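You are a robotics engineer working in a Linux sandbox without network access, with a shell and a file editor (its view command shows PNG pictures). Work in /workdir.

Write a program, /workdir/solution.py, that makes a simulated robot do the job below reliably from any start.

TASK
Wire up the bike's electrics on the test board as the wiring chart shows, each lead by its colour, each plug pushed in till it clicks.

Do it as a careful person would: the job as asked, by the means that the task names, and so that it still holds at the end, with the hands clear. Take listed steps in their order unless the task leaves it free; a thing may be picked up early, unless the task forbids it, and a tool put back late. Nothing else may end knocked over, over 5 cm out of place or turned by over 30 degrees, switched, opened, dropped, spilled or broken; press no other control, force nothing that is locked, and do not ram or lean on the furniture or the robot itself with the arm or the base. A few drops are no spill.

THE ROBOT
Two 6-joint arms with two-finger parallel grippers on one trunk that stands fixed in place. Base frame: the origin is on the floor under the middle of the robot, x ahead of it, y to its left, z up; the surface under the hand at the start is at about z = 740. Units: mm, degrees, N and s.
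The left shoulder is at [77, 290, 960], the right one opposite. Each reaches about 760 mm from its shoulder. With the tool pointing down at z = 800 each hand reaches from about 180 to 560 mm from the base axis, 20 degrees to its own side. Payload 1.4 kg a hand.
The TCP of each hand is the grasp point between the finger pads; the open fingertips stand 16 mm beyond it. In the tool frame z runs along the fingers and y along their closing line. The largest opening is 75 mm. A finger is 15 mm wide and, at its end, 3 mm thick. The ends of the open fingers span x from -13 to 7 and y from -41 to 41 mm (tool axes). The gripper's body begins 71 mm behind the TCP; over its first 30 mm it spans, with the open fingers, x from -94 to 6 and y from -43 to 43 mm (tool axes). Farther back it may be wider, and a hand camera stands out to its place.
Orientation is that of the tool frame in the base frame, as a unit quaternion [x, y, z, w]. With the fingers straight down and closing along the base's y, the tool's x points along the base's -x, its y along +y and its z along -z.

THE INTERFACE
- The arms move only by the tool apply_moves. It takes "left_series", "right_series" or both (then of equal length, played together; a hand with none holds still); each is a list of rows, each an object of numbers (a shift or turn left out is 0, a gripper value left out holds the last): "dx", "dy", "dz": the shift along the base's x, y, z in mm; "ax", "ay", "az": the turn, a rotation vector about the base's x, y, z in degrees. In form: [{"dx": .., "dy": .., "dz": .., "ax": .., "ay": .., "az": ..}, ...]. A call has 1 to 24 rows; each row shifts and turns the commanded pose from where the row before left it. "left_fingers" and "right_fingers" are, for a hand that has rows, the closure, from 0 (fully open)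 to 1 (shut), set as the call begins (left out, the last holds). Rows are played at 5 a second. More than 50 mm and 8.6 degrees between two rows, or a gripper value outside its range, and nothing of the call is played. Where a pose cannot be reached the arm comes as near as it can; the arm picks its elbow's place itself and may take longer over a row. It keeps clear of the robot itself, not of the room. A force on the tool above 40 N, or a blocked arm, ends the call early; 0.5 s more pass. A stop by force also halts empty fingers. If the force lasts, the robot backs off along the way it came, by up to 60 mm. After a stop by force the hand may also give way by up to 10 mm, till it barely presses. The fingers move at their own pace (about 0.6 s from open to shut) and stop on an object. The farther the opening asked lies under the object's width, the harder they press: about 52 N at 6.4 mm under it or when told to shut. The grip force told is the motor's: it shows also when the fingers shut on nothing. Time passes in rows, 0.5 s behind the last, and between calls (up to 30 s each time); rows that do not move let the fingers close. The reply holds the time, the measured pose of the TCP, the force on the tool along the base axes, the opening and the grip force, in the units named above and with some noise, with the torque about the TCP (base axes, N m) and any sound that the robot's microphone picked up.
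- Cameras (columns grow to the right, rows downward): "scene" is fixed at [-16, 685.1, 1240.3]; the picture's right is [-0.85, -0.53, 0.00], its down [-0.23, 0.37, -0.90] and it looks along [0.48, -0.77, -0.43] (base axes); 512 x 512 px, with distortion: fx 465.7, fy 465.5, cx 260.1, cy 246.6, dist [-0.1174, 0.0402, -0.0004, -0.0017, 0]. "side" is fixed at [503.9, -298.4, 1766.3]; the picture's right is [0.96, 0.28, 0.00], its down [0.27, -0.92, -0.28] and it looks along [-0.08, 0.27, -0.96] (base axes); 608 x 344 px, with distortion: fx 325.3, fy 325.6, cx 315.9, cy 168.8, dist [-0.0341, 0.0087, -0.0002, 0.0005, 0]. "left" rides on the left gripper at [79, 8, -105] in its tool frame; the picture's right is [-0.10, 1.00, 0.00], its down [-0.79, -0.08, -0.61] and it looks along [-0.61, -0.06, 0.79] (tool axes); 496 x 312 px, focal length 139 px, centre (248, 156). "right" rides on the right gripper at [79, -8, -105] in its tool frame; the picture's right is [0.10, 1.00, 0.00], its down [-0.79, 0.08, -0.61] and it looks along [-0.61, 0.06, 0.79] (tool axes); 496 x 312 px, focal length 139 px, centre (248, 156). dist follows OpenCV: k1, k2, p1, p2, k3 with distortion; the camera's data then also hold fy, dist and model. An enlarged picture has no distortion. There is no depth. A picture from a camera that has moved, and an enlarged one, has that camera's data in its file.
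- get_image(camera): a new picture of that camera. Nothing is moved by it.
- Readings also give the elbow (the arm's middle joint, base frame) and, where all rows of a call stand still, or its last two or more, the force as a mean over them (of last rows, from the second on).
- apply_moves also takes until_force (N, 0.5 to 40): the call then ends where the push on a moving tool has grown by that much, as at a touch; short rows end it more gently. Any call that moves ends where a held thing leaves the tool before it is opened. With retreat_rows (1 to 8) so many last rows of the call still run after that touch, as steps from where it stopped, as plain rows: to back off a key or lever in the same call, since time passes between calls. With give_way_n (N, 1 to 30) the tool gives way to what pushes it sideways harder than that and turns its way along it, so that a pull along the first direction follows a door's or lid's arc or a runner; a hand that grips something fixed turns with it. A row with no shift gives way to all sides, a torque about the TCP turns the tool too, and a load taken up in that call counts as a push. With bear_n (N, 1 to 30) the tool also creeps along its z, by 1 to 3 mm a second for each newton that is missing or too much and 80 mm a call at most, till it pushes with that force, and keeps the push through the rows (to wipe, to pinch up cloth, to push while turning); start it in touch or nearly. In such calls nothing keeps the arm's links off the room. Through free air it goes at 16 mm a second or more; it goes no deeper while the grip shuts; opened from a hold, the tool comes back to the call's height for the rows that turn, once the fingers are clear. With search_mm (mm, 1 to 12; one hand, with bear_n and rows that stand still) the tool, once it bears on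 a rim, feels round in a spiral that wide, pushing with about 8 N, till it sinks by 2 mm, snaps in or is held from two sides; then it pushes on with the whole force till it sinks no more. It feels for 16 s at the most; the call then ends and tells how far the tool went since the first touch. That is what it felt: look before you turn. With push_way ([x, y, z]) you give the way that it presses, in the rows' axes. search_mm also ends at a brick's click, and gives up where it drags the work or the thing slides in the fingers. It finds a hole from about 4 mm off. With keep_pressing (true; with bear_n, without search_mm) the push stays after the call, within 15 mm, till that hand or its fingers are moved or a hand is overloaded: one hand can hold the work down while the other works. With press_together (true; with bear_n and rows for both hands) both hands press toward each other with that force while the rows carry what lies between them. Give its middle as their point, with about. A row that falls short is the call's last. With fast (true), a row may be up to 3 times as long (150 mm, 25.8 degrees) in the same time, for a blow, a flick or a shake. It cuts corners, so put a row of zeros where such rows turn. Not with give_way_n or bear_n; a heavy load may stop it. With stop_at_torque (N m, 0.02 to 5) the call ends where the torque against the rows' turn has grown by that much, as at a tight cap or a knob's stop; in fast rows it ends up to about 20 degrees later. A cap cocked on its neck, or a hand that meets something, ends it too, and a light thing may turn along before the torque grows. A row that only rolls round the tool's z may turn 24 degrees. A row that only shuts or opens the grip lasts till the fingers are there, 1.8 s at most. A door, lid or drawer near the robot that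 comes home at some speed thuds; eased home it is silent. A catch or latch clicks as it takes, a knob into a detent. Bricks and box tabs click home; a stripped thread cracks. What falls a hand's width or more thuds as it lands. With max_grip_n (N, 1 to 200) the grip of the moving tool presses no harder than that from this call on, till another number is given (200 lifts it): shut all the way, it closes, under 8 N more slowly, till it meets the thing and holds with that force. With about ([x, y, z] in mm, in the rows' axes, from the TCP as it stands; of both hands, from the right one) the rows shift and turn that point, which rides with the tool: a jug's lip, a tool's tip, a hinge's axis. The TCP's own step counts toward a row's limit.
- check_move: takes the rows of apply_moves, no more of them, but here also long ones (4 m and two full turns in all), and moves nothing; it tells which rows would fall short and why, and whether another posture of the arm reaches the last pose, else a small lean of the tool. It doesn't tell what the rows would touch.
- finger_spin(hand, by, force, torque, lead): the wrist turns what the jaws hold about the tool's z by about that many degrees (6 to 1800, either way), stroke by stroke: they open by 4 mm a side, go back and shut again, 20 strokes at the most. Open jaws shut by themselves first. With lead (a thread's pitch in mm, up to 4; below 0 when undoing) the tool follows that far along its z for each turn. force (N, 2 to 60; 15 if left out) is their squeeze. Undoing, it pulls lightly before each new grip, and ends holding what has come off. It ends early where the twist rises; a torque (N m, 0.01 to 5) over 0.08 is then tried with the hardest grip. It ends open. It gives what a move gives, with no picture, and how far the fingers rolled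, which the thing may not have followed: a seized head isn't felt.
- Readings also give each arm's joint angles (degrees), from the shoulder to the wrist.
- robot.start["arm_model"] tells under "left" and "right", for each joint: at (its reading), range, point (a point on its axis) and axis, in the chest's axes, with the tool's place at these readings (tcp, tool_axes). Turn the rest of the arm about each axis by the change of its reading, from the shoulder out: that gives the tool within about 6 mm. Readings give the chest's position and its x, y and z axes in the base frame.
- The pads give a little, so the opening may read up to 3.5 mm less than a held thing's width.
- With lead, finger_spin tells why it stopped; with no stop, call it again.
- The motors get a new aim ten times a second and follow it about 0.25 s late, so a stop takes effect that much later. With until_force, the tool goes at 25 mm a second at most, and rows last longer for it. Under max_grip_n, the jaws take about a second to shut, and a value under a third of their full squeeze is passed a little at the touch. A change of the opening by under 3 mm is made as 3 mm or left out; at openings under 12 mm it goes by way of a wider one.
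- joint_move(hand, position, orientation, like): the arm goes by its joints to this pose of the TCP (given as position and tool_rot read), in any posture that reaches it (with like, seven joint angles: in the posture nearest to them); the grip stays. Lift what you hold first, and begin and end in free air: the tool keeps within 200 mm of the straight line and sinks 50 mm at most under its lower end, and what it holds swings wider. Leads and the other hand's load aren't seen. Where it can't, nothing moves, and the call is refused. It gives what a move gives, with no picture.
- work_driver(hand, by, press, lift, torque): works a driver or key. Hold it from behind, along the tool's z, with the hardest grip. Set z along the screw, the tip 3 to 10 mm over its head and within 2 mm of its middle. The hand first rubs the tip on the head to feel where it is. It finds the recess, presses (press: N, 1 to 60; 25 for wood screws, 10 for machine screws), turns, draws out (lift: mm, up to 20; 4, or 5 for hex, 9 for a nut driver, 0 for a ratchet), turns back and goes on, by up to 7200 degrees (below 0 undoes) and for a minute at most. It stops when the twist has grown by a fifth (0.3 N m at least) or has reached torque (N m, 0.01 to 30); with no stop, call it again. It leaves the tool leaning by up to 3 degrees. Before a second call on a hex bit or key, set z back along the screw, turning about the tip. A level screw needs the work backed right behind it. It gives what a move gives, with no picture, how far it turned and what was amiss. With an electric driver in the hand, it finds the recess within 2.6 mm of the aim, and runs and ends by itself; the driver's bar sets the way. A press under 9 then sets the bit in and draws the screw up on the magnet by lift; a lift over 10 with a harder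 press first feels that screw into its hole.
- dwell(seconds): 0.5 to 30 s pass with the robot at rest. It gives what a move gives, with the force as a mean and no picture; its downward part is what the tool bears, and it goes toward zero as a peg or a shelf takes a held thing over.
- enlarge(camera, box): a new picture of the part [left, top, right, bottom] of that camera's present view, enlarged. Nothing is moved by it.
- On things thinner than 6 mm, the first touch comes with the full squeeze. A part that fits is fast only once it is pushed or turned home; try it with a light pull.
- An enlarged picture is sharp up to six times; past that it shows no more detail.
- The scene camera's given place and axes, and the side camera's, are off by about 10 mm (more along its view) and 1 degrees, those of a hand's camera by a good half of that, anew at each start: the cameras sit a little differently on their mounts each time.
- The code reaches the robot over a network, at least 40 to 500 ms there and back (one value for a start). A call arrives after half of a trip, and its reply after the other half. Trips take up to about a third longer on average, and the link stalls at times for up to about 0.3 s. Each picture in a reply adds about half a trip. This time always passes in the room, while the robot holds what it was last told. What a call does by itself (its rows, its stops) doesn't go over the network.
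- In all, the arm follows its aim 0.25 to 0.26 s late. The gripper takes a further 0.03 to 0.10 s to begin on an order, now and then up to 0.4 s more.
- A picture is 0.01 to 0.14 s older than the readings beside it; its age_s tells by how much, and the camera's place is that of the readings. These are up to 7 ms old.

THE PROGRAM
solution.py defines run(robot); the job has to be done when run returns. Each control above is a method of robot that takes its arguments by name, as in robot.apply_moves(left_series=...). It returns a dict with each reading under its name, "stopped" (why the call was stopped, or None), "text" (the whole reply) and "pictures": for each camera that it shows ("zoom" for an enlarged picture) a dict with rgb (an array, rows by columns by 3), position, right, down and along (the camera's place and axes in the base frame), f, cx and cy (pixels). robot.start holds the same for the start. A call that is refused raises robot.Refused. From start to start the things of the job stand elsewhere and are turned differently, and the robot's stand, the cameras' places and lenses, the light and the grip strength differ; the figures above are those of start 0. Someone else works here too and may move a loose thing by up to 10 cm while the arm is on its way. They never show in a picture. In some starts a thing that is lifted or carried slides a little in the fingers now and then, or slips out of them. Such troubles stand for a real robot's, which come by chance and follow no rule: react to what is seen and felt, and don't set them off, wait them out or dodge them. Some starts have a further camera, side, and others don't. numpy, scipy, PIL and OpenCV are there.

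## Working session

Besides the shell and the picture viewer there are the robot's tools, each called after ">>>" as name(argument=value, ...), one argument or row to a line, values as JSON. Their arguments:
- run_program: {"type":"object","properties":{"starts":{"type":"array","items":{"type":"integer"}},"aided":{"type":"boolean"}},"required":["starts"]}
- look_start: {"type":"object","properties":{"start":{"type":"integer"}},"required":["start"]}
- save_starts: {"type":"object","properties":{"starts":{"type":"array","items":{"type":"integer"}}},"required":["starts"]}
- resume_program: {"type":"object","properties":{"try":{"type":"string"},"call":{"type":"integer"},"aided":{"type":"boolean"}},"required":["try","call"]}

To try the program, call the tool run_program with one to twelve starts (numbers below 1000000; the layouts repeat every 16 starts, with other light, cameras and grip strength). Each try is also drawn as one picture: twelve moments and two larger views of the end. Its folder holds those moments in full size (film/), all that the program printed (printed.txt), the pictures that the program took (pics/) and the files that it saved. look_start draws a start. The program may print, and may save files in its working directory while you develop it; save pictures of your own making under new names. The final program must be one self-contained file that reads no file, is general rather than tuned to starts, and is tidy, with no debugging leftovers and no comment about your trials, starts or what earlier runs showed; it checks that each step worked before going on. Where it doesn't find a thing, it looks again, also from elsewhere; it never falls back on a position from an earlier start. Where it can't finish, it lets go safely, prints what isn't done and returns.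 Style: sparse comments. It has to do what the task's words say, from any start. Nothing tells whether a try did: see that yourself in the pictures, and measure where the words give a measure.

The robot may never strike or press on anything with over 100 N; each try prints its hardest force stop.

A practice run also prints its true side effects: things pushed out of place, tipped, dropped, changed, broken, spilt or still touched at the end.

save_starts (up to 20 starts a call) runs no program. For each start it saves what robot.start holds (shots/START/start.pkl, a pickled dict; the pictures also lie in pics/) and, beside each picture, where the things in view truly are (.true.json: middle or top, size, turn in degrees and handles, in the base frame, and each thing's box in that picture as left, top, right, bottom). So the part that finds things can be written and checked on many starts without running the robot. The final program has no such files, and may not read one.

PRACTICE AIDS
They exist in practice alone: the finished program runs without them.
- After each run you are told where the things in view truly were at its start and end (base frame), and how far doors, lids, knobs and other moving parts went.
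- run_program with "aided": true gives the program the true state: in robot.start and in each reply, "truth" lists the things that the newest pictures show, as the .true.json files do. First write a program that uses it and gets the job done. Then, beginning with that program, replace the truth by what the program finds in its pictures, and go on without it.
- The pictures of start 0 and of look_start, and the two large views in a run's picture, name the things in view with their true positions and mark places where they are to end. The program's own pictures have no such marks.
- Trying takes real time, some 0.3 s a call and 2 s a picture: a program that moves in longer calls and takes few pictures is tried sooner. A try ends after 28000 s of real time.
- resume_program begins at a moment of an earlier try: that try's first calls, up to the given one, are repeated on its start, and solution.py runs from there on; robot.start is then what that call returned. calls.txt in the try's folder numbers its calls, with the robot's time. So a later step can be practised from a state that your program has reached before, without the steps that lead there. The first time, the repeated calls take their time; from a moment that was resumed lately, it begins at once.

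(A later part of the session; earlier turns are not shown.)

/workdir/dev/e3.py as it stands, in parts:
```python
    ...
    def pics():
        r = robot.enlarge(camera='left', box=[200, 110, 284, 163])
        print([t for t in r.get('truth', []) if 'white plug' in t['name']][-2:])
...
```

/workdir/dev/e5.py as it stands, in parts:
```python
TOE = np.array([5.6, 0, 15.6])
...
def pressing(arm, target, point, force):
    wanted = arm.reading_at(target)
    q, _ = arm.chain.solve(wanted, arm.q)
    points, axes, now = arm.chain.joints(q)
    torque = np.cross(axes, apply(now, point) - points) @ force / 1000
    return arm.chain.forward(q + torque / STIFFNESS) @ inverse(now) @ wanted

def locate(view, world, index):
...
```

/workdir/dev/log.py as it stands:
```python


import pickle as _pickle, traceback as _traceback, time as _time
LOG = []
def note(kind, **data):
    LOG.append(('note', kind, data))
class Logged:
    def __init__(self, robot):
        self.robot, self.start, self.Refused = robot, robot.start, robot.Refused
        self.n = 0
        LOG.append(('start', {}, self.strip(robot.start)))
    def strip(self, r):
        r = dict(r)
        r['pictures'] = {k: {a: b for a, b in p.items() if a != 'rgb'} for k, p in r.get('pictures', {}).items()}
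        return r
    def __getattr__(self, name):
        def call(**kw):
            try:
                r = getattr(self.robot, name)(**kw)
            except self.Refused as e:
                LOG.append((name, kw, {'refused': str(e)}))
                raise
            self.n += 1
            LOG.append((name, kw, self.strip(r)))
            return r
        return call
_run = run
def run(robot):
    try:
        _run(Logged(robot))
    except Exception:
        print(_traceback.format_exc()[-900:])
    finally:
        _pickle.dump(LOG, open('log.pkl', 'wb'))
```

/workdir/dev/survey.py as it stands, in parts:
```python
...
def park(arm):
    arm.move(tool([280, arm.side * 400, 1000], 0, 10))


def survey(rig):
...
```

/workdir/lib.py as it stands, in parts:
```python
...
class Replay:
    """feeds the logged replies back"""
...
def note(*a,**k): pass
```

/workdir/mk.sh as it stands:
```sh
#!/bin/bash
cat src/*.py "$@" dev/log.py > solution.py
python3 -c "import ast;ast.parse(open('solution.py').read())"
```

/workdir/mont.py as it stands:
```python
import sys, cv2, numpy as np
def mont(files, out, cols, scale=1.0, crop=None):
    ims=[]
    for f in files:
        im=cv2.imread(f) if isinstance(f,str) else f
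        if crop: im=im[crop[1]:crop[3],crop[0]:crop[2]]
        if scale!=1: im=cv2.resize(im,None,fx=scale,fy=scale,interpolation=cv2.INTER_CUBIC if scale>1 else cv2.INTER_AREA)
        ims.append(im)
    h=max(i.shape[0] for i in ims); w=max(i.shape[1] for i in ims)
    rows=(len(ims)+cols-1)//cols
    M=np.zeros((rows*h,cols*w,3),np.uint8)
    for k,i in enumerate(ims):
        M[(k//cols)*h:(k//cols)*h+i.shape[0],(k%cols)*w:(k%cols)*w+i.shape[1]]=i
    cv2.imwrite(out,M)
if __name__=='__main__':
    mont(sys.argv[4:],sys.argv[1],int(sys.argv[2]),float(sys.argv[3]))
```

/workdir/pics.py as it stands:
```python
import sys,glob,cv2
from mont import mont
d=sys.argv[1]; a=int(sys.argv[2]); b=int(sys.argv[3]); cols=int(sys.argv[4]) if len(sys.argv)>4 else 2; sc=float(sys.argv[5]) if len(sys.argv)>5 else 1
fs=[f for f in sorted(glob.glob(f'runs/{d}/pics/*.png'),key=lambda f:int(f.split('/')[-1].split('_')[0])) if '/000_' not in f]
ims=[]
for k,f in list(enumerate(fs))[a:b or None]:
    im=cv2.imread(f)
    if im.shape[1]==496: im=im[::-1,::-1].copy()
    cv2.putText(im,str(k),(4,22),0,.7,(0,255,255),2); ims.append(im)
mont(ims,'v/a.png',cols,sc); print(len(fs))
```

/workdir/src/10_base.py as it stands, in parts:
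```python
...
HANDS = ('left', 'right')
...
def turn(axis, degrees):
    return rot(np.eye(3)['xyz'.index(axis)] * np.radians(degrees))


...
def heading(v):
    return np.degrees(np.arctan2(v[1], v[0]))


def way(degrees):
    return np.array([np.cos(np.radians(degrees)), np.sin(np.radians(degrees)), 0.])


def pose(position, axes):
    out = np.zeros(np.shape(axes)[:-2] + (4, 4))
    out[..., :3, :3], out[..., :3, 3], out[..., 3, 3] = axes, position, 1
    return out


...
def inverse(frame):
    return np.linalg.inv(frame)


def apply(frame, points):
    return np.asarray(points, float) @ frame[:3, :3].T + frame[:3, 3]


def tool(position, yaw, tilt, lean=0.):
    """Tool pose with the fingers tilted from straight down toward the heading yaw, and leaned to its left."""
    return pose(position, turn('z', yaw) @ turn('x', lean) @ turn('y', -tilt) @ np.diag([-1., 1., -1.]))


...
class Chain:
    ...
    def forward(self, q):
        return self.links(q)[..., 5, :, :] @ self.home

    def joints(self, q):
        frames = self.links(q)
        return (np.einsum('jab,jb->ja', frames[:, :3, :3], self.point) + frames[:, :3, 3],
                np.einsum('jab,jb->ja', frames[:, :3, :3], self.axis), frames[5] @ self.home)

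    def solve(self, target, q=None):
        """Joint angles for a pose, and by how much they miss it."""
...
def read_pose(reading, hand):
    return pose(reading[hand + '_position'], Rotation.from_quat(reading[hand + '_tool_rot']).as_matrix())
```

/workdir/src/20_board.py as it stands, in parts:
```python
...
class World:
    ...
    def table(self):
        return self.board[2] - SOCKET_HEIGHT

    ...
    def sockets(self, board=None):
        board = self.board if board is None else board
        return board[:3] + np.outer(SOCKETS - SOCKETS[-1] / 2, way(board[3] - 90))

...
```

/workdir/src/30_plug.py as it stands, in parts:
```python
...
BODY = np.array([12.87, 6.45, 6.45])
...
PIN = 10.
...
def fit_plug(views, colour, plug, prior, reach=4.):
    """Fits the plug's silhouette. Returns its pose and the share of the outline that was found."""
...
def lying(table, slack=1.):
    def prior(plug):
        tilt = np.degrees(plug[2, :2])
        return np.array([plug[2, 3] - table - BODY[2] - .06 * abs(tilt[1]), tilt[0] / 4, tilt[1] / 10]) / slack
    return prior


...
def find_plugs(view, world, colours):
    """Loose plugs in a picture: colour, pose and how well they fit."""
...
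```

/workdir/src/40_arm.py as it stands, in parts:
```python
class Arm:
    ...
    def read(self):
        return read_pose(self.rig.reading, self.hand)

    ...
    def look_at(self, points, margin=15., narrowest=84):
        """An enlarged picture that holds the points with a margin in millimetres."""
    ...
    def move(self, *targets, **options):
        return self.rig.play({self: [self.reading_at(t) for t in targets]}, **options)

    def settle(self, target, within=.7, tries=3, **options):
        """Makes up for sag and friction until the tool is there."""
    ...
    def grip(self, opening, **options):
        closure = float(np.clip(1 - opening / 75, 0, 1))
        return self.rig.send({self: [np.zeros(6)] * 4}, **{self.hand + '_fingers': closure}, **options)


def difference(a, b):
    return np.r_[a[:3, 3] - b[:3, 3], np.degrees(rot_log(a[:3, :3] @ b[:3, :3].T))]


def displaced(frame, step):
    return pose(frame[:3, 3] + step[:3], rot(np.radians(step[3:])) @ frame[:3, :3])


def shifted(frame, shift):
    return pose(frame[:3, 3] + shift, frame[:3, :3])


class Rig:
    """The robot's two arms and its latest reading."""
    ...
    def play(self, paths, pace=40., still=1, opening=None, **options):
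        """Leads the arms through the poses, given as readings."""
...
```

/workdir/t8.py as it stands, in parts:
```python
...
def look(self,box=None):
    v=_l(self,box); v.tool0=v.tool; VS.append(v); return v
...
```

View /workdir/v/b.png

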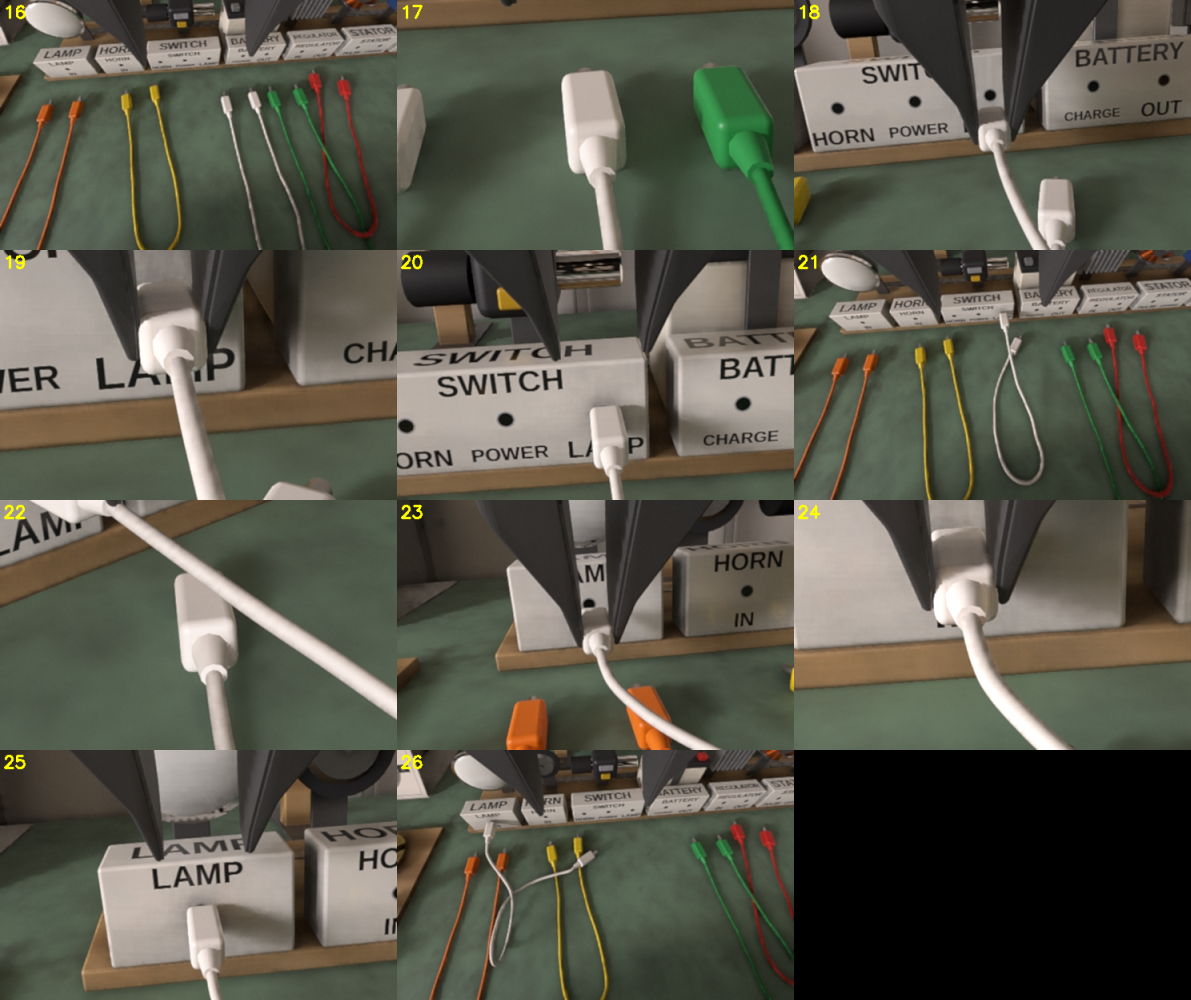

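View /workdir/v/a.png

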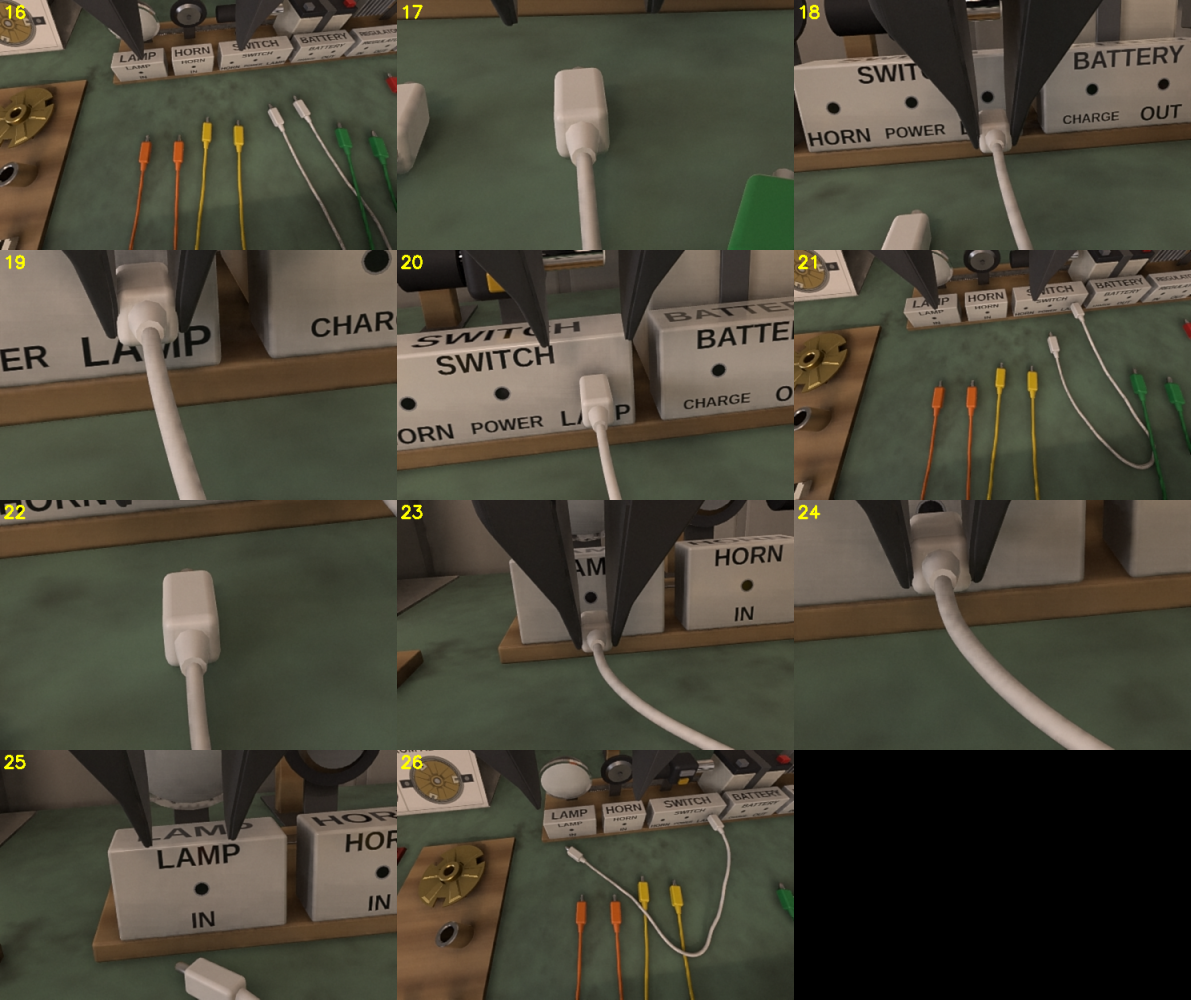

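```bash
cd /workdir && python3 -c "
from lib import *
for d in('009_start0','011_start2','011_start4'):
    R=Replay('runs/'+d); keys=set()
    for n,(nm,kw,r) in enumerate(R.calls):
        keys|=set(r)
        if 'click' in r['text'] or 'sound' in r['text']: print(d,n,r['text'][-200:])
    print(keys)
R=Replay('runs/011_start4')
for n,(nm,kw,r) in enumerate(R.calls):
    if 52<n<64: print(n+1,nm,len(kw.get('left_series',[])),r.get('left_force'))
print([r for nm,kw,r in R.calls if 'truth' in r][-1]['truth'])
"
```

```text
{'chest position', 'right_wrist_torque', 'left_joint angles', '5.89 times; it has an f, cx and cy of its own', 'stops so far', "left joints allow a turn about the tool's z of", 'right_force', 'truth', 'left_gripper_force', 'left_wrist_torque', 'pictures', 'right_grip_width', 'left_position', 'chest axes', 'right_tool_rot', 'text', 'left_force', 'left_mean force', 't', 'right_mean force', 'left_tool_rot', 'right_elbow', 'right_joint angles', 'stopped in row 6 (left hand)', 'left_grip_width', 'right_gripper_force', 'stopped in row 23 (left hand)', 'left_elbow', 'stopped', 'right_position'}
{'chest position', 'right_wrist_torque', 'left_joint angles', 'stops so far', '5.89 times; it has an f, cx and cy of its own', "left joints allow a turn about the tool's z of", 'right_force', 'truth', '1.68 times; it has an f, cx and cy of its own', 'left_gripper_force', 'left_wrist_torque', 'pictures', 'right_grip_width', '2.85 times; it has an f, cx and cy of its own', 'left_position', 'chest axes', "right joints allow a turn about the tool's z of", 'stopped in row 5 (left hand)', 'right_tool_rot', 'text', 'left_force', 'left_mean force', '5.64 times; it has an f, cx and cy of its own', 't', 'right_mean force', '2.00 times; it has an f, cx and cy of its own', 'left_tool_rot',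 'right_elbow', 'right_joint angles', '3.54 times; it has an f, cx and cy of its own', 'left_grip_width', 'right_gripper_force', '2.80 times; it has an f, cx and cy of its own', 'left_elbow', 'stopped', 'right_position', '5.77 times; it has an f, cx and cy of its own', '2.51 times; it has an f, cx and cy of its own', 'stopped in row 4 (left hand)'}
{'chest position', 'right_wrist_torque', 'left_joint angles', '3.03 times; it has an f, cx and cy of its own', '5.89 times; it has an f, cx and cy of its own', 'stops so far', "left joints allow a turn about the tool's z of", 'right_force', 'truth', '1.68 times; it has an f, cx and cy of its own', 'left_gripper_force', 'left_wrist_torque', 'pictures', 'right_grip_width', 'left_position', 'chest axes', "right joints allow a turn about the tool's z of", 'stopped in row 5 (left hand)', '3.10 times; it has an f, cx and cy of its own', 'right_tool_rot', 'text', 'left_force', 'left_mean force', 't', 'right_mean force', '2.00 times; it has an f, cx and cy of its own', 'left_tool_rot', 'right_elbow', 'right_joint angles', '3.54 times; it has an f, cx and cy of its own', 'left_grip_width', 'right_gripper_force', 'left_elbow', 'stopped', 'right_position', '2.51 times; it has an f, cx and cy of its own'}
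54 apply_moves 5 [-9.9, -0.6, -0.7]
55 apply_moves 5 [-15.0, 0.5, 0.3]
56 apply_moves 5 [-19.2, 3.0, -1.2]
57 apply_moves 4 [-17.5, -0.7, -0.2]
58 enlarge 0 None
59 apply_moves 13 [-3.6, 0.7, 2.3]
60 apply_moves 5 [4.1, -0.8, 1.8]
61 apply_moves 2 [0.9, -0.8, 0.3]
62 apply_moves 4 [0.6, -0.1, -0.4]
63 apply_moves 3 [0.2, -0.1, -0.3]
64 enlarge 0 None
[{'name': 'white lead', 'centre': [381.0, 86.0, 753.0], 'corners': [[329.0, 109.0, 747.0], [353.0, 36.0, 753.0], [456.0, -16.0, 779.0], [449.0, 212.0, 746.0]], 'top_z': 779.0}, {'name': 'white plug', 'centre': [462.0, 227.0, 746.0], 'size': [13.0, 13.0, 45.0], 'yaw': -42.0, 'tilt': 90, 'foot_top_z': [740.0, 753.0]}, {'name': 'white plug', 'centre': [476.0, -16.0, 779.0], 'size': [13.0, 13.0, 45.0], 'yaw': -90.0, 'tilt': 88, 'foot_top_z': [771.0, 786.0]}, {'name': 'purple lead', 'centre': [257.0, -362.0, 742.0], 'corners': [[187.0, -379.0, 742.0], [347.0, -388.0, 746.0], [348.0, -340.0, 746.0], [190.0, -341.0, 742.0]], 'top_z': 746.0}, {'name': 'purple plug', 'centre': [368.0, -340.0, 746.0], 'size': [13.0, 13.0, 45.0], 'yaw': -91.0, 'tilt': 90, 'foot_top_z': [740.0, 753.0]}, {'name': 'purple plug', 'centre': [367.0, -388.0, 746.0], 'size': [13.0, 13.0, 45.0], 'yaw': -91.0, 'tilt': 90, 'foot_top_z': [740.0, 753.0]}, {'name': 'orange lead', 'centre': [265.0, 209.0, 742.0], 'corners': [[193.0, 200.0, 742.0], [351.0, 175.0, 746.0], [357.0, 223.0, 746.0], [196.0, 234.0, 742.0]], 'top_z': 746.0}, {'name': 'orange plug', 'centre': [377.0, 221.0, 746.0], 'size': [13.0, 13.0, 45.0], 'yaw': -96.0, 'tilt': 90, 'foot_top_z': [740.0, 753.0]}, {'name': 'orange plug', 'centre': [372.0, 173.0, 746.0], 'size': [13.0, 13.0, 45.0], 'yaw': -96.0, 'tilt': 90, 'foot_top_z': [740.0, 753.0]}, {'name': 'red lead', 'centre': [316.0, -214.0, 742.0], 'corners':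 [[239.0, -213.0, 742.0], [398.0, -259.0, 746.0], [409.0, -212.0, 746.0], [247.0, -181.0, 742.0]], 'top_z': 746.0}, {'name': 'red plug', 'centre': [429.0, -217.0, 746.0], 'size': [13.0, 13.0, 45.0], 'yaw': -103.0, 'tilt': 90, 'foot_top_z': [740.0, 753.0]}, {'name': 'red plug', 'centre': [418.0, -263.0, 746.0], 'size': [13.0, 13.0, 45.0], 'yaw': -103.0, 'tilt': 90, 'foot_top_z': [740.0, 753.0]}, {'name': 'yellow lead', 'centre': [280.0, 129.0, 742.0], 'corners': [[208.0, 128.0, 742.0], [362.0, 86.0, 746.0], [373.0, 131.0, 746.0], [218.0, 164.0, 742.0]], 'top_z': 746.0}, {'name': 'yellow plug', 'centre': [393.0, 127.0, 746.0], 'size': [13.0, 13.0, 45.0], 'yaw': -100.0, 'tilt': 90, 'foot_top_z': [740.0, 753.0]}, {'name': 'yellow plug', 'centre': [382.0, 81.0, 746.0], 'size': [13.0, 13.0, 45.0], 'yaw': -103.0, 'tilt': 90, 'foot_top_z': [740.0, 753.0]}, {'name': 'blue lead', 'centre': [312.0, -480.0, 742.0], 'corners': [[235.0, -484.0, 742.0], [244.0, -516.0, 742.0], [405.0, -479.0, 746.0], [393.0, -432.0, 746.0]], 'top_z': 746.0}]
```

```bash
cd /workdir && cat > dev/e6.py <<'E'


def run(robot):
    rig = Rig(robot)
    L = rig.left
    L.move(tool([400, 370, 900], 0, 0), tool([520, 370, 850], 0, -15))
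    L.look_at([485, 372, 775], 20)
    L.move(tool([470, 320, 850], 40, 0), tool([465, 350, 830], 90, 0))
    L.look_at([485, 372, 775], 20)
E
./mk.sh dev/e6.py
```

```text
(no output)
```

>>> resume_program(
  try="011_start2",
  call=101,
)

```text
start 2: the program ran to its end; ended at 124 s after 1 calls; force stops 0; side effects: none; picture: runs/012_start2/film.png
truly, at the start (base frame, mm): white lead middle [311.0, 81.0, 742.0]; white plug middle [419.0, 113.0, 746.0], turned -86.0 degrees; white plug middle [423.0, 65.0, 746.0], turned -86.0 degrees; purple lead middle [275.0, -198.0, 742.0]; purple plug middle [387.0, -187.0, 746.0], turned -97.0 degrees; purple plug middle [382.0, -235.0, 746.0], turned -97.0 degrees; orange lead middle [320.0, 379.0, 742.0]; orange plug middle [430.0, 407.0, 746.0], turned -88.0 degrees; orange plug middle [432.0, 359.0, 746.0], turned -88.0 degrees; red lead middle [335.0, -38.0, 743.0]; red plug middle [448.0, -53.0, 746.0], turned -104.0 degrees; red plug middle [431.0, -97.0, 746.0], turned -110.0 degrees; yellow lead middle [336.0, 229.0, 742.0]; yellow plug middle [437.0, 279.0, 746.0], turned -76.0 degrees; yellow plug middle [449.0, 232.0, 746.0], turned -76.0 degrees; blue lead middle [304.0, -280.0, 742.0]
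truly, at the end (base frame, mm): white lead middle [375.0, 326.0, 758.0]; white plug middle [475.0, 378.0, 777.0], turned -89.0 degrees; white plug middle [422.0, 222.0, 751.0], turned -122.0 degrees; purple lead middle [275.0, -198.0, 742.0]; purple plug middle [387.0, -187.0, 746.0], turned -97.0 degrees; purple plug middle [382.0, -235.0, 746.0], turned -97.0 degrees; orange lead middle [320.0, 379.0, 742.0]; orange plug middle [430.0, 407.0, 746.0], turned -88.0 degrees; orange plug middle [432.0, 359.0, 746.0], turned -88.0 degrees; red lead middle [335.0, -38.0, 743.0]; red plug middle [448.0, -53.0, 746.0], turned -104.0 degrees; red plug middle [431.0, -97.0, 746.0], turned -110.0 degrees; yellow lead middle [334.0, 239.0, 742.0]; yellow plug middle [437.0, 279.0, 746.0], turned -77.0 degrees; yellow plug middle [448.0, 234.0, 746.0], turned -89.0 degrees; blue lead middle [304.0, -280.0, 742.0]
Traceback (most recent call last):
  File "solution.py", line 748, in run
    _run(Logged(robot))
    ~~~~^^^^^^^^^^^^^^^
  File "solution.py", line 716, in run
    L.look_at([485, 372, 775], 20)
    ~~~~~~~~~^^^^^^^^^^^^^^^^^^^^^
  File "solution.py", line 632, in look_at
    camera = self.tool @ self.geometry.seat()
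                         ~~~~~~~~~~~~~~~~~~^^
  File "solution.py", line 148, in seat
    return pose(self.mount[:3, 3] + e[12:15], rot(np.radians(e[15:])) @ self.mount[:3, :3])
                ~~~~~~~~~~^^^^^^^
TypeError: 'NoneType' object is not subscriptable
```

```bash
cd /workdir && sed -i 's/^    L = rig.left$/    L = rig.left; L.look()/' dev/e6.py && ./mk.sh dev/e6.py
```

```text
(no output)
```

>>> resume_program(
  try="011_start2",
  call=101,
)

```text
start 2: the program ran to its end; ended at 128 s after 5 calls; force stops 0; side effects: none; picture: runs/013_start2/film.png
truly, at the start (base frame, mm): white lead middle [311.0, 81.0, 742.0]; white plug middle [419.0, 113.0, 746.0], turned -86.0 degrees; white plug middle [423.0, 65.0, 746.0], turned -86.0 degrees; purple lead middle [275.0, -198.0, 742.0]; purple plug middle [387.0, -187.0, 746.0], turned -97.0 degrees; purple plug middle [382.0, -235.0, 746.0], turned -97.0 degrees; orange lead middle [320.0, 379.0, 742.0]; orange plug middle [430.0, 407.0, 746.0], turned -88.0 degrees; orange plug middle [432.0, 359.0, 746.0], turned -88.0 degrees; red lead middle [335.0, -38.0, 743.0]; red plug middle [448.0, -53.0, 746.0], turned -104.0 degrees; red plug middle [431.0, -97.0, 746.0], turned -110.0 degrees; yellow lead middle [336.0, 229.0, 742.0]; yellow plug middle [437.0, 279.0, 746.0], turned -76.0 degrees; yellow plug middle [449.0, 232.0, 746.0], turned -76.0 degrees; blue lead middle [304.0, -280.0, 742.0]
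truly, at the end (base frame, mm): white lead middle [375.0, 326.0, 758.0]; white plug middle [475.0, 378.0, 777.0], turned -89.0 degrees; white plug middle [422.0, 222.0, 751.0], turned -122.0 degrees; purple lead middle [275.0, -198.0, 742.0]; purple plug middle [387.0, -187.0, 746.0], turned -97.0 degrees; purple plug middle [382.0, -235.0, 746.0], turned -97.0 degrees; orange lead middle [320.0, 379.0, 742.0]; orange plug middle [430.0, 407.0, 746.0], turned -88.0 degrees; orange plug middle [432.0, 359.0, 746.0], turned -88.0 degrees; red lead middle [335.0, -38.0, 743.0]; red plug middle [448.0, -53.0, 746.0], turned -104.0 degrees; red plug middle [431.0, -97.0, 746.0], turned -110.0 degrees; yellow lead middle [334.0, 239.0, 742.0]; yellow plug middle [437.0, 279.0, 746.0], turned -77.0 degrees; yellow plug middle [448.0, 234.0, 746.0], turned -89.0 degrees; blue lead middle [304.0, -280.0, 742.0]
```

```bash
cd /workdir && python3 pics.py 013_start2 -2 0 2 1.3
```

```text
4
```

View /workdir/v/a.png

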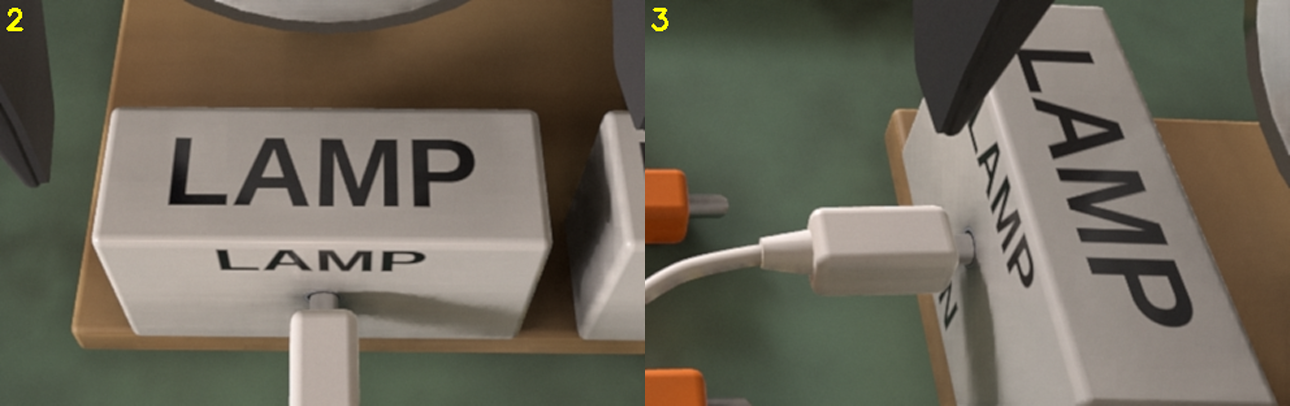

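```bash
cd /workdir && cat > state.py <<'E'
"""python3 state.py run call -> dev/state.py with the aims at that call"""
import sys
from lib import *
R=Replay('runs/'+sys.argv[1]); aim={h:read_pose(R.start,h) for h in HANDS}
for n,(nm,kw,r) in enumerate(R.calls[:int(sys.argv[2])]):
    for h in HANDS:
        for row in kw.get(h+'_series',[]): aim[h]=displaced(aim[h],np.array([row[k] for k in('dx','dy','dz','ax','ay','az')]))
        if r.get('stopped') and h+'_series' in kw: aim[h]=read_pose(r,h)
open('dev/state.py','w').write(f'\nAIMS={ {h:a.tolist() for h,a in aim.items()} }\n')
E
python3 state.py 011_start4 52; cat > dev/e7.py <<'E'


STIFFNESS = np.array([80, 80, 80, 15, 10, 10.])
def run(robot):
    rig = Rig(robot)
    L = rig.left
    L.aim = np.array(AIMS['left'])
    p0 = L.read
    pin = apply(inverse(p0), apply(p0, [0, 0, 11]) + [20, 0, 0])
    def press(target, force):
        q, _ = L.chain.solve(target, L.q)
        points, axes, now = L.chain.joints(q)
        torque = np.cross(axes, apply(now, pin) - points) @ force / 1000
        return L.chain.forward(q + torque / STIFFNESS) @ inverse(now) @ target
    def show(tag, r):
        extra = [l for l in r['text'].split('\n') if not l.startswith(('left', 'right', 'chest', 't:', 'truth'))]
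        print(tag, r['t'], difference(L.read, p0).round(1), r.get('left_mean force'), extra)
    def tr():
        r = robot.enlarge(camera='left', box=[200, 110, 284, 163])
        print([(t['centre'], t['tilt'], t['yaw']) for t in r.get('truth', []) if t['name'] == 'white plug' and t['centre'][2] > 755])
    for top in (22, 25, 28, 31):
        base = shifted(p0, [top * .35, 0, 0])
        F = list(np.linspace(6, top, 8)) + [top] * 3 + list(np.linspace(top, 3, 7))
        r = rig.play({L: [press(shifted(p0, [f * .35, 0, 0]), np.array([f, 0, 0])) for f in F]}, pace=50, still=2)
        show(top, r)
        tr()
        if 'click' in r['text']:
            break
E
./mk.sh dev/state.py dev/e7.py
```

```text
(no output)
```

>>> resume_program(
  try="011_start4",
  call=52,
  aided=true,
)

```text
start 4: the program ran to its end; ended at 89 s after 8 calls; force stops 0; side effects: loom white lead b is still touched; picture: runs/014_start4/film.png
truly, at the start (base frame, mm): white lead middle [296.0, -27.0, 742.0]; white plug middle [402.0, 15.0, 746.0], turned -81.0 degrees; white plug middle [409.0, -32.0, 746.0], turned -81.0 degrees; purple lead middle [257.0, -362.0, 742.0]; purple plug middle [368.0, -340.0, 746.0], turned -91.0 degrees; purple plug middle [367.0, -388.0, 746.0], turned -91.0 degrees; orange lead middle [265.0, 209.0, 742.0]; orange plug middle [377.0, 221.0, 746.0], turned -96.0 degrees; orange plug middle [372.0, 173.0, 746.0], turned -96.0 degrees; red lead middle [316.0, -214.0, 742.0]; red plug middle [429.0, -217.0, 746.0], turned -103.0 degrees; red plug middle [418.0, -263.0, 746.0], turned -103.0 degrees; yellow lead middle [280.0, 129.0, 742.0]; yellow plug middle [393.0, 128.0, 746.0], turned -103.0 degrees; yellow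 plug middle [382.0, 81.0, 746.0], turned -103.0 degrees; blue lead middle [312.0, -480.0, 742.0]
truly, at the end (base frame, mm): white lead middle [353.0, -10.0, 750.0]; white plug middle [436.0, 33.0, 746.0], turned -93.0 degrees; white plug middle [479.0, -16.0, 778.0], turned -89.0 degrees; purple lead middle [257.0, -362.0, 742.0]; purple plug middle [368.0, -340.0, 746.0], turned -91.0 degrees; purple plug middle [367.0, -388.0, 746.0], turned -91.0 degrees; orange lead middle [265.0, 209.0, 742.0]; orange plug middle [377.0, 221.0, 746.0], turned -96.0 degrees; orange plug middle [372.0, 173.0, 746.0], turned -96.0 degrees; red lead middle [316.0, -214.0, 742.0]; red plug middle [429.0, -217.0, 746.0], turned -103.0 degrees; red plug middle [418.0, -263.0, 746.0], turned -103.0 degrees; yellow lead middle [280.0, 129.0, 742.0]; yellow plug middle [393.0, 128.0, 746.0], turned -103.0 degrees; yellow plug middle [382.0, 81.0, 746.0], turned -103.0 degrees; blue lead middle [312.0, -480.0, 742.0]
22 73.2 [ 5.9 -0.9  0.2 -0.5 -0.3  0.2] [1.88, -3.29, -1.25] ['heard: snap']
[([479.0, -16.0, 778.0], 88, -89.0)]
25 78.4 [ 5.8 -1.   0.  -0.6 -0.6  0.3] [2.81, -3.64, -1.75] []
[([479.0, -16.0, 778.0], 89, -89.0)]
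28 83.6 [ 6.  -1.1  0.   0.1 -0.4  0.2] [3.02, -5.43, 1.17] []
[([479.0, -16.0, 778.0], 89, -89.0)]
31 88.8 [ 5.7 -1.2  0.3 -0.6 -0.6  0.4] [2.06, -3.14, -2.42] []
[([479.0, -16.0, 778.0], 89, -89.0)]
```

```bash
cd /workdir
python3 - <<'E'
s=open('/workdir/dev/e5.py').read()
head=s[:s.index('def run(robot)')]
open('/workdir/dev/e8.py','w').write(head+'''
def run(robot):
    rig = Rig(robot)
    world = survey(rig)
    ZOOM = [206, 116, 290, 169]
    for L, other, jobs in ((rig.right, rig.left, (('red', 8), ('blue', 12))), (rig.left, rig.right, (('white', 4), ('orange', 2)))):
      park(other)
      for colour, socket in jobs:
        def shot(tag, box=None, **kw):
            v = L.look(box) if box is None or np.ndim(box) == 1 and len(box) == 4 else L.look_at(box, 30)
            note('shot', tag=tag, colour=colour, socket=socket, hand=L.hand, **kw)
            return v
        L.move(tool([400, {'white': 100, 'orange': 280, 'red': -150, 'blue': -350}[colour], 950], 0, 0), opening=75)
        view = shot('top', [100, 0, 396, 186])
        plugs = find_plugs(view, world, [colour])
        plugs = [p for c, p, s in plugs if s > .5 and p[0, 3] < world.board[0] - 25]
        if not plugs:
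            continue
        plug = min(plugs, key=lambda p: abs(p[1, 3] - world.sockets()[socket][1]))
        def grasp(plug, height):
            t = tool([0, 0, 0], heading(plug[:3, 0]), 35)
            return shifted(t, np.r_[apply(plug, [-8.5, 0, 0])[:2], world.table + height] - t[:3, :3] @ TOE)
        L.move(grasp(plug, 40), opening=75, still=2)
        shot('wide40', [149, 70, 347, 194])
        L.grip(26)
        view2 = shot('close', plug[:3, 3])
        plug, share = fit_plug([view, view2], colour, plug, lying(world.table + 2, 2))
        L.move(grasp(plug, 18), pace=15)
        L.settle(grasp(plug, 18), within=1)
        for k in range(2):
            rig.play({L: [shifted(L.aim, [0, 0, -10])]}, pace=4)
        touch = apply(L.tool, TOE)[2] - world.table
        shot('touch', ZOOM, plug=plug)
        shot('touchwide', [149, 70, 347, 194])
        L.grip(0)
        shot('shut', ZOOM)
        held = inverse(L.tool) @ plug
        held[1, 3] = 0
        held[:3, :3] = turn('y', np.degrees(np.arctan2(-held[2, 0], held[0, 0])))
        def before(hole, gap):
            return pose(hole - (BODY[0] + PIN + gap) * way(world.facing), turn('z', world.facing)) @ inverse(held)
        hole = world.sockets()[socket]
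        L.move(shifted(L.tool, [-10, 0, 40]), before(hole, 18), pace=20)
        shot('pre', ZOOM)
        view = shot('prewide', [168, 85, 328, 186])
        hole, ids = locate(view, world, socket)
        def off():
            return difference(L.tool @ held, before(hole, 0) @ held).round(1)
        pin = apply(held, [20, 0, 0])
        for dz in (0, 2.5, -2.5):
            aim = hole + [0, 0, dz]
            L.move(before(aim, 12), pace=10)
            L.settle(before(aim, 12), within=1)
            log = []
            for gap in (8, 4, 1, -2, -5):
                rig.play({L: [displaced(L.aim, difference(before(aim, gap), L.tool) * (1 if gap > -3 else np.array([1, 0, 0, 0, 0, 0])))]})
                log.append(off()[:3])
                if gap == 4:
                    shot('near', [180, 95, 316, 181])
            r = rig.play({L: [pressing(L, before(aim, -off()[0] - 2), pin, 6 * way(world.facing))]}, pace=8, still=2)
            d6 = off()
            shot('six', [180, 95, 316, 181])
            start = L.tool
            F = list(np.linspace(8, 27, 8)) + [27] * 2 + list(np.linspace(24, 0, 7))
            r = rig.play({L: [pressing(L, shifted(start, (.35 * f - 1) * way(world.facing)), pin, f * way(world.facing)) for f in F]}, pace=50, still=2)
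            print(colour, 'touch', round(touch, 1), 'dz', dz, log[2], log[4], 'six', d6[:3], 'end', off()[:3], r.get('heard'), r['stopped'])
            if r.get('heard'):
                break
        rig.play({L: [L.read]})
        shot('home', ZOOM, heard=r.get('heard'))
        shot('homewide', [168, 85, 328, 186])
        L.grip(26)
        shot('open', [168, 85, 328, 186])
        L.move(shifted(L.tool, [-10, 0, 45]))
''')
E
./mk.sh dev/survey.py dev/e8.py
```

```text
(no output)
```

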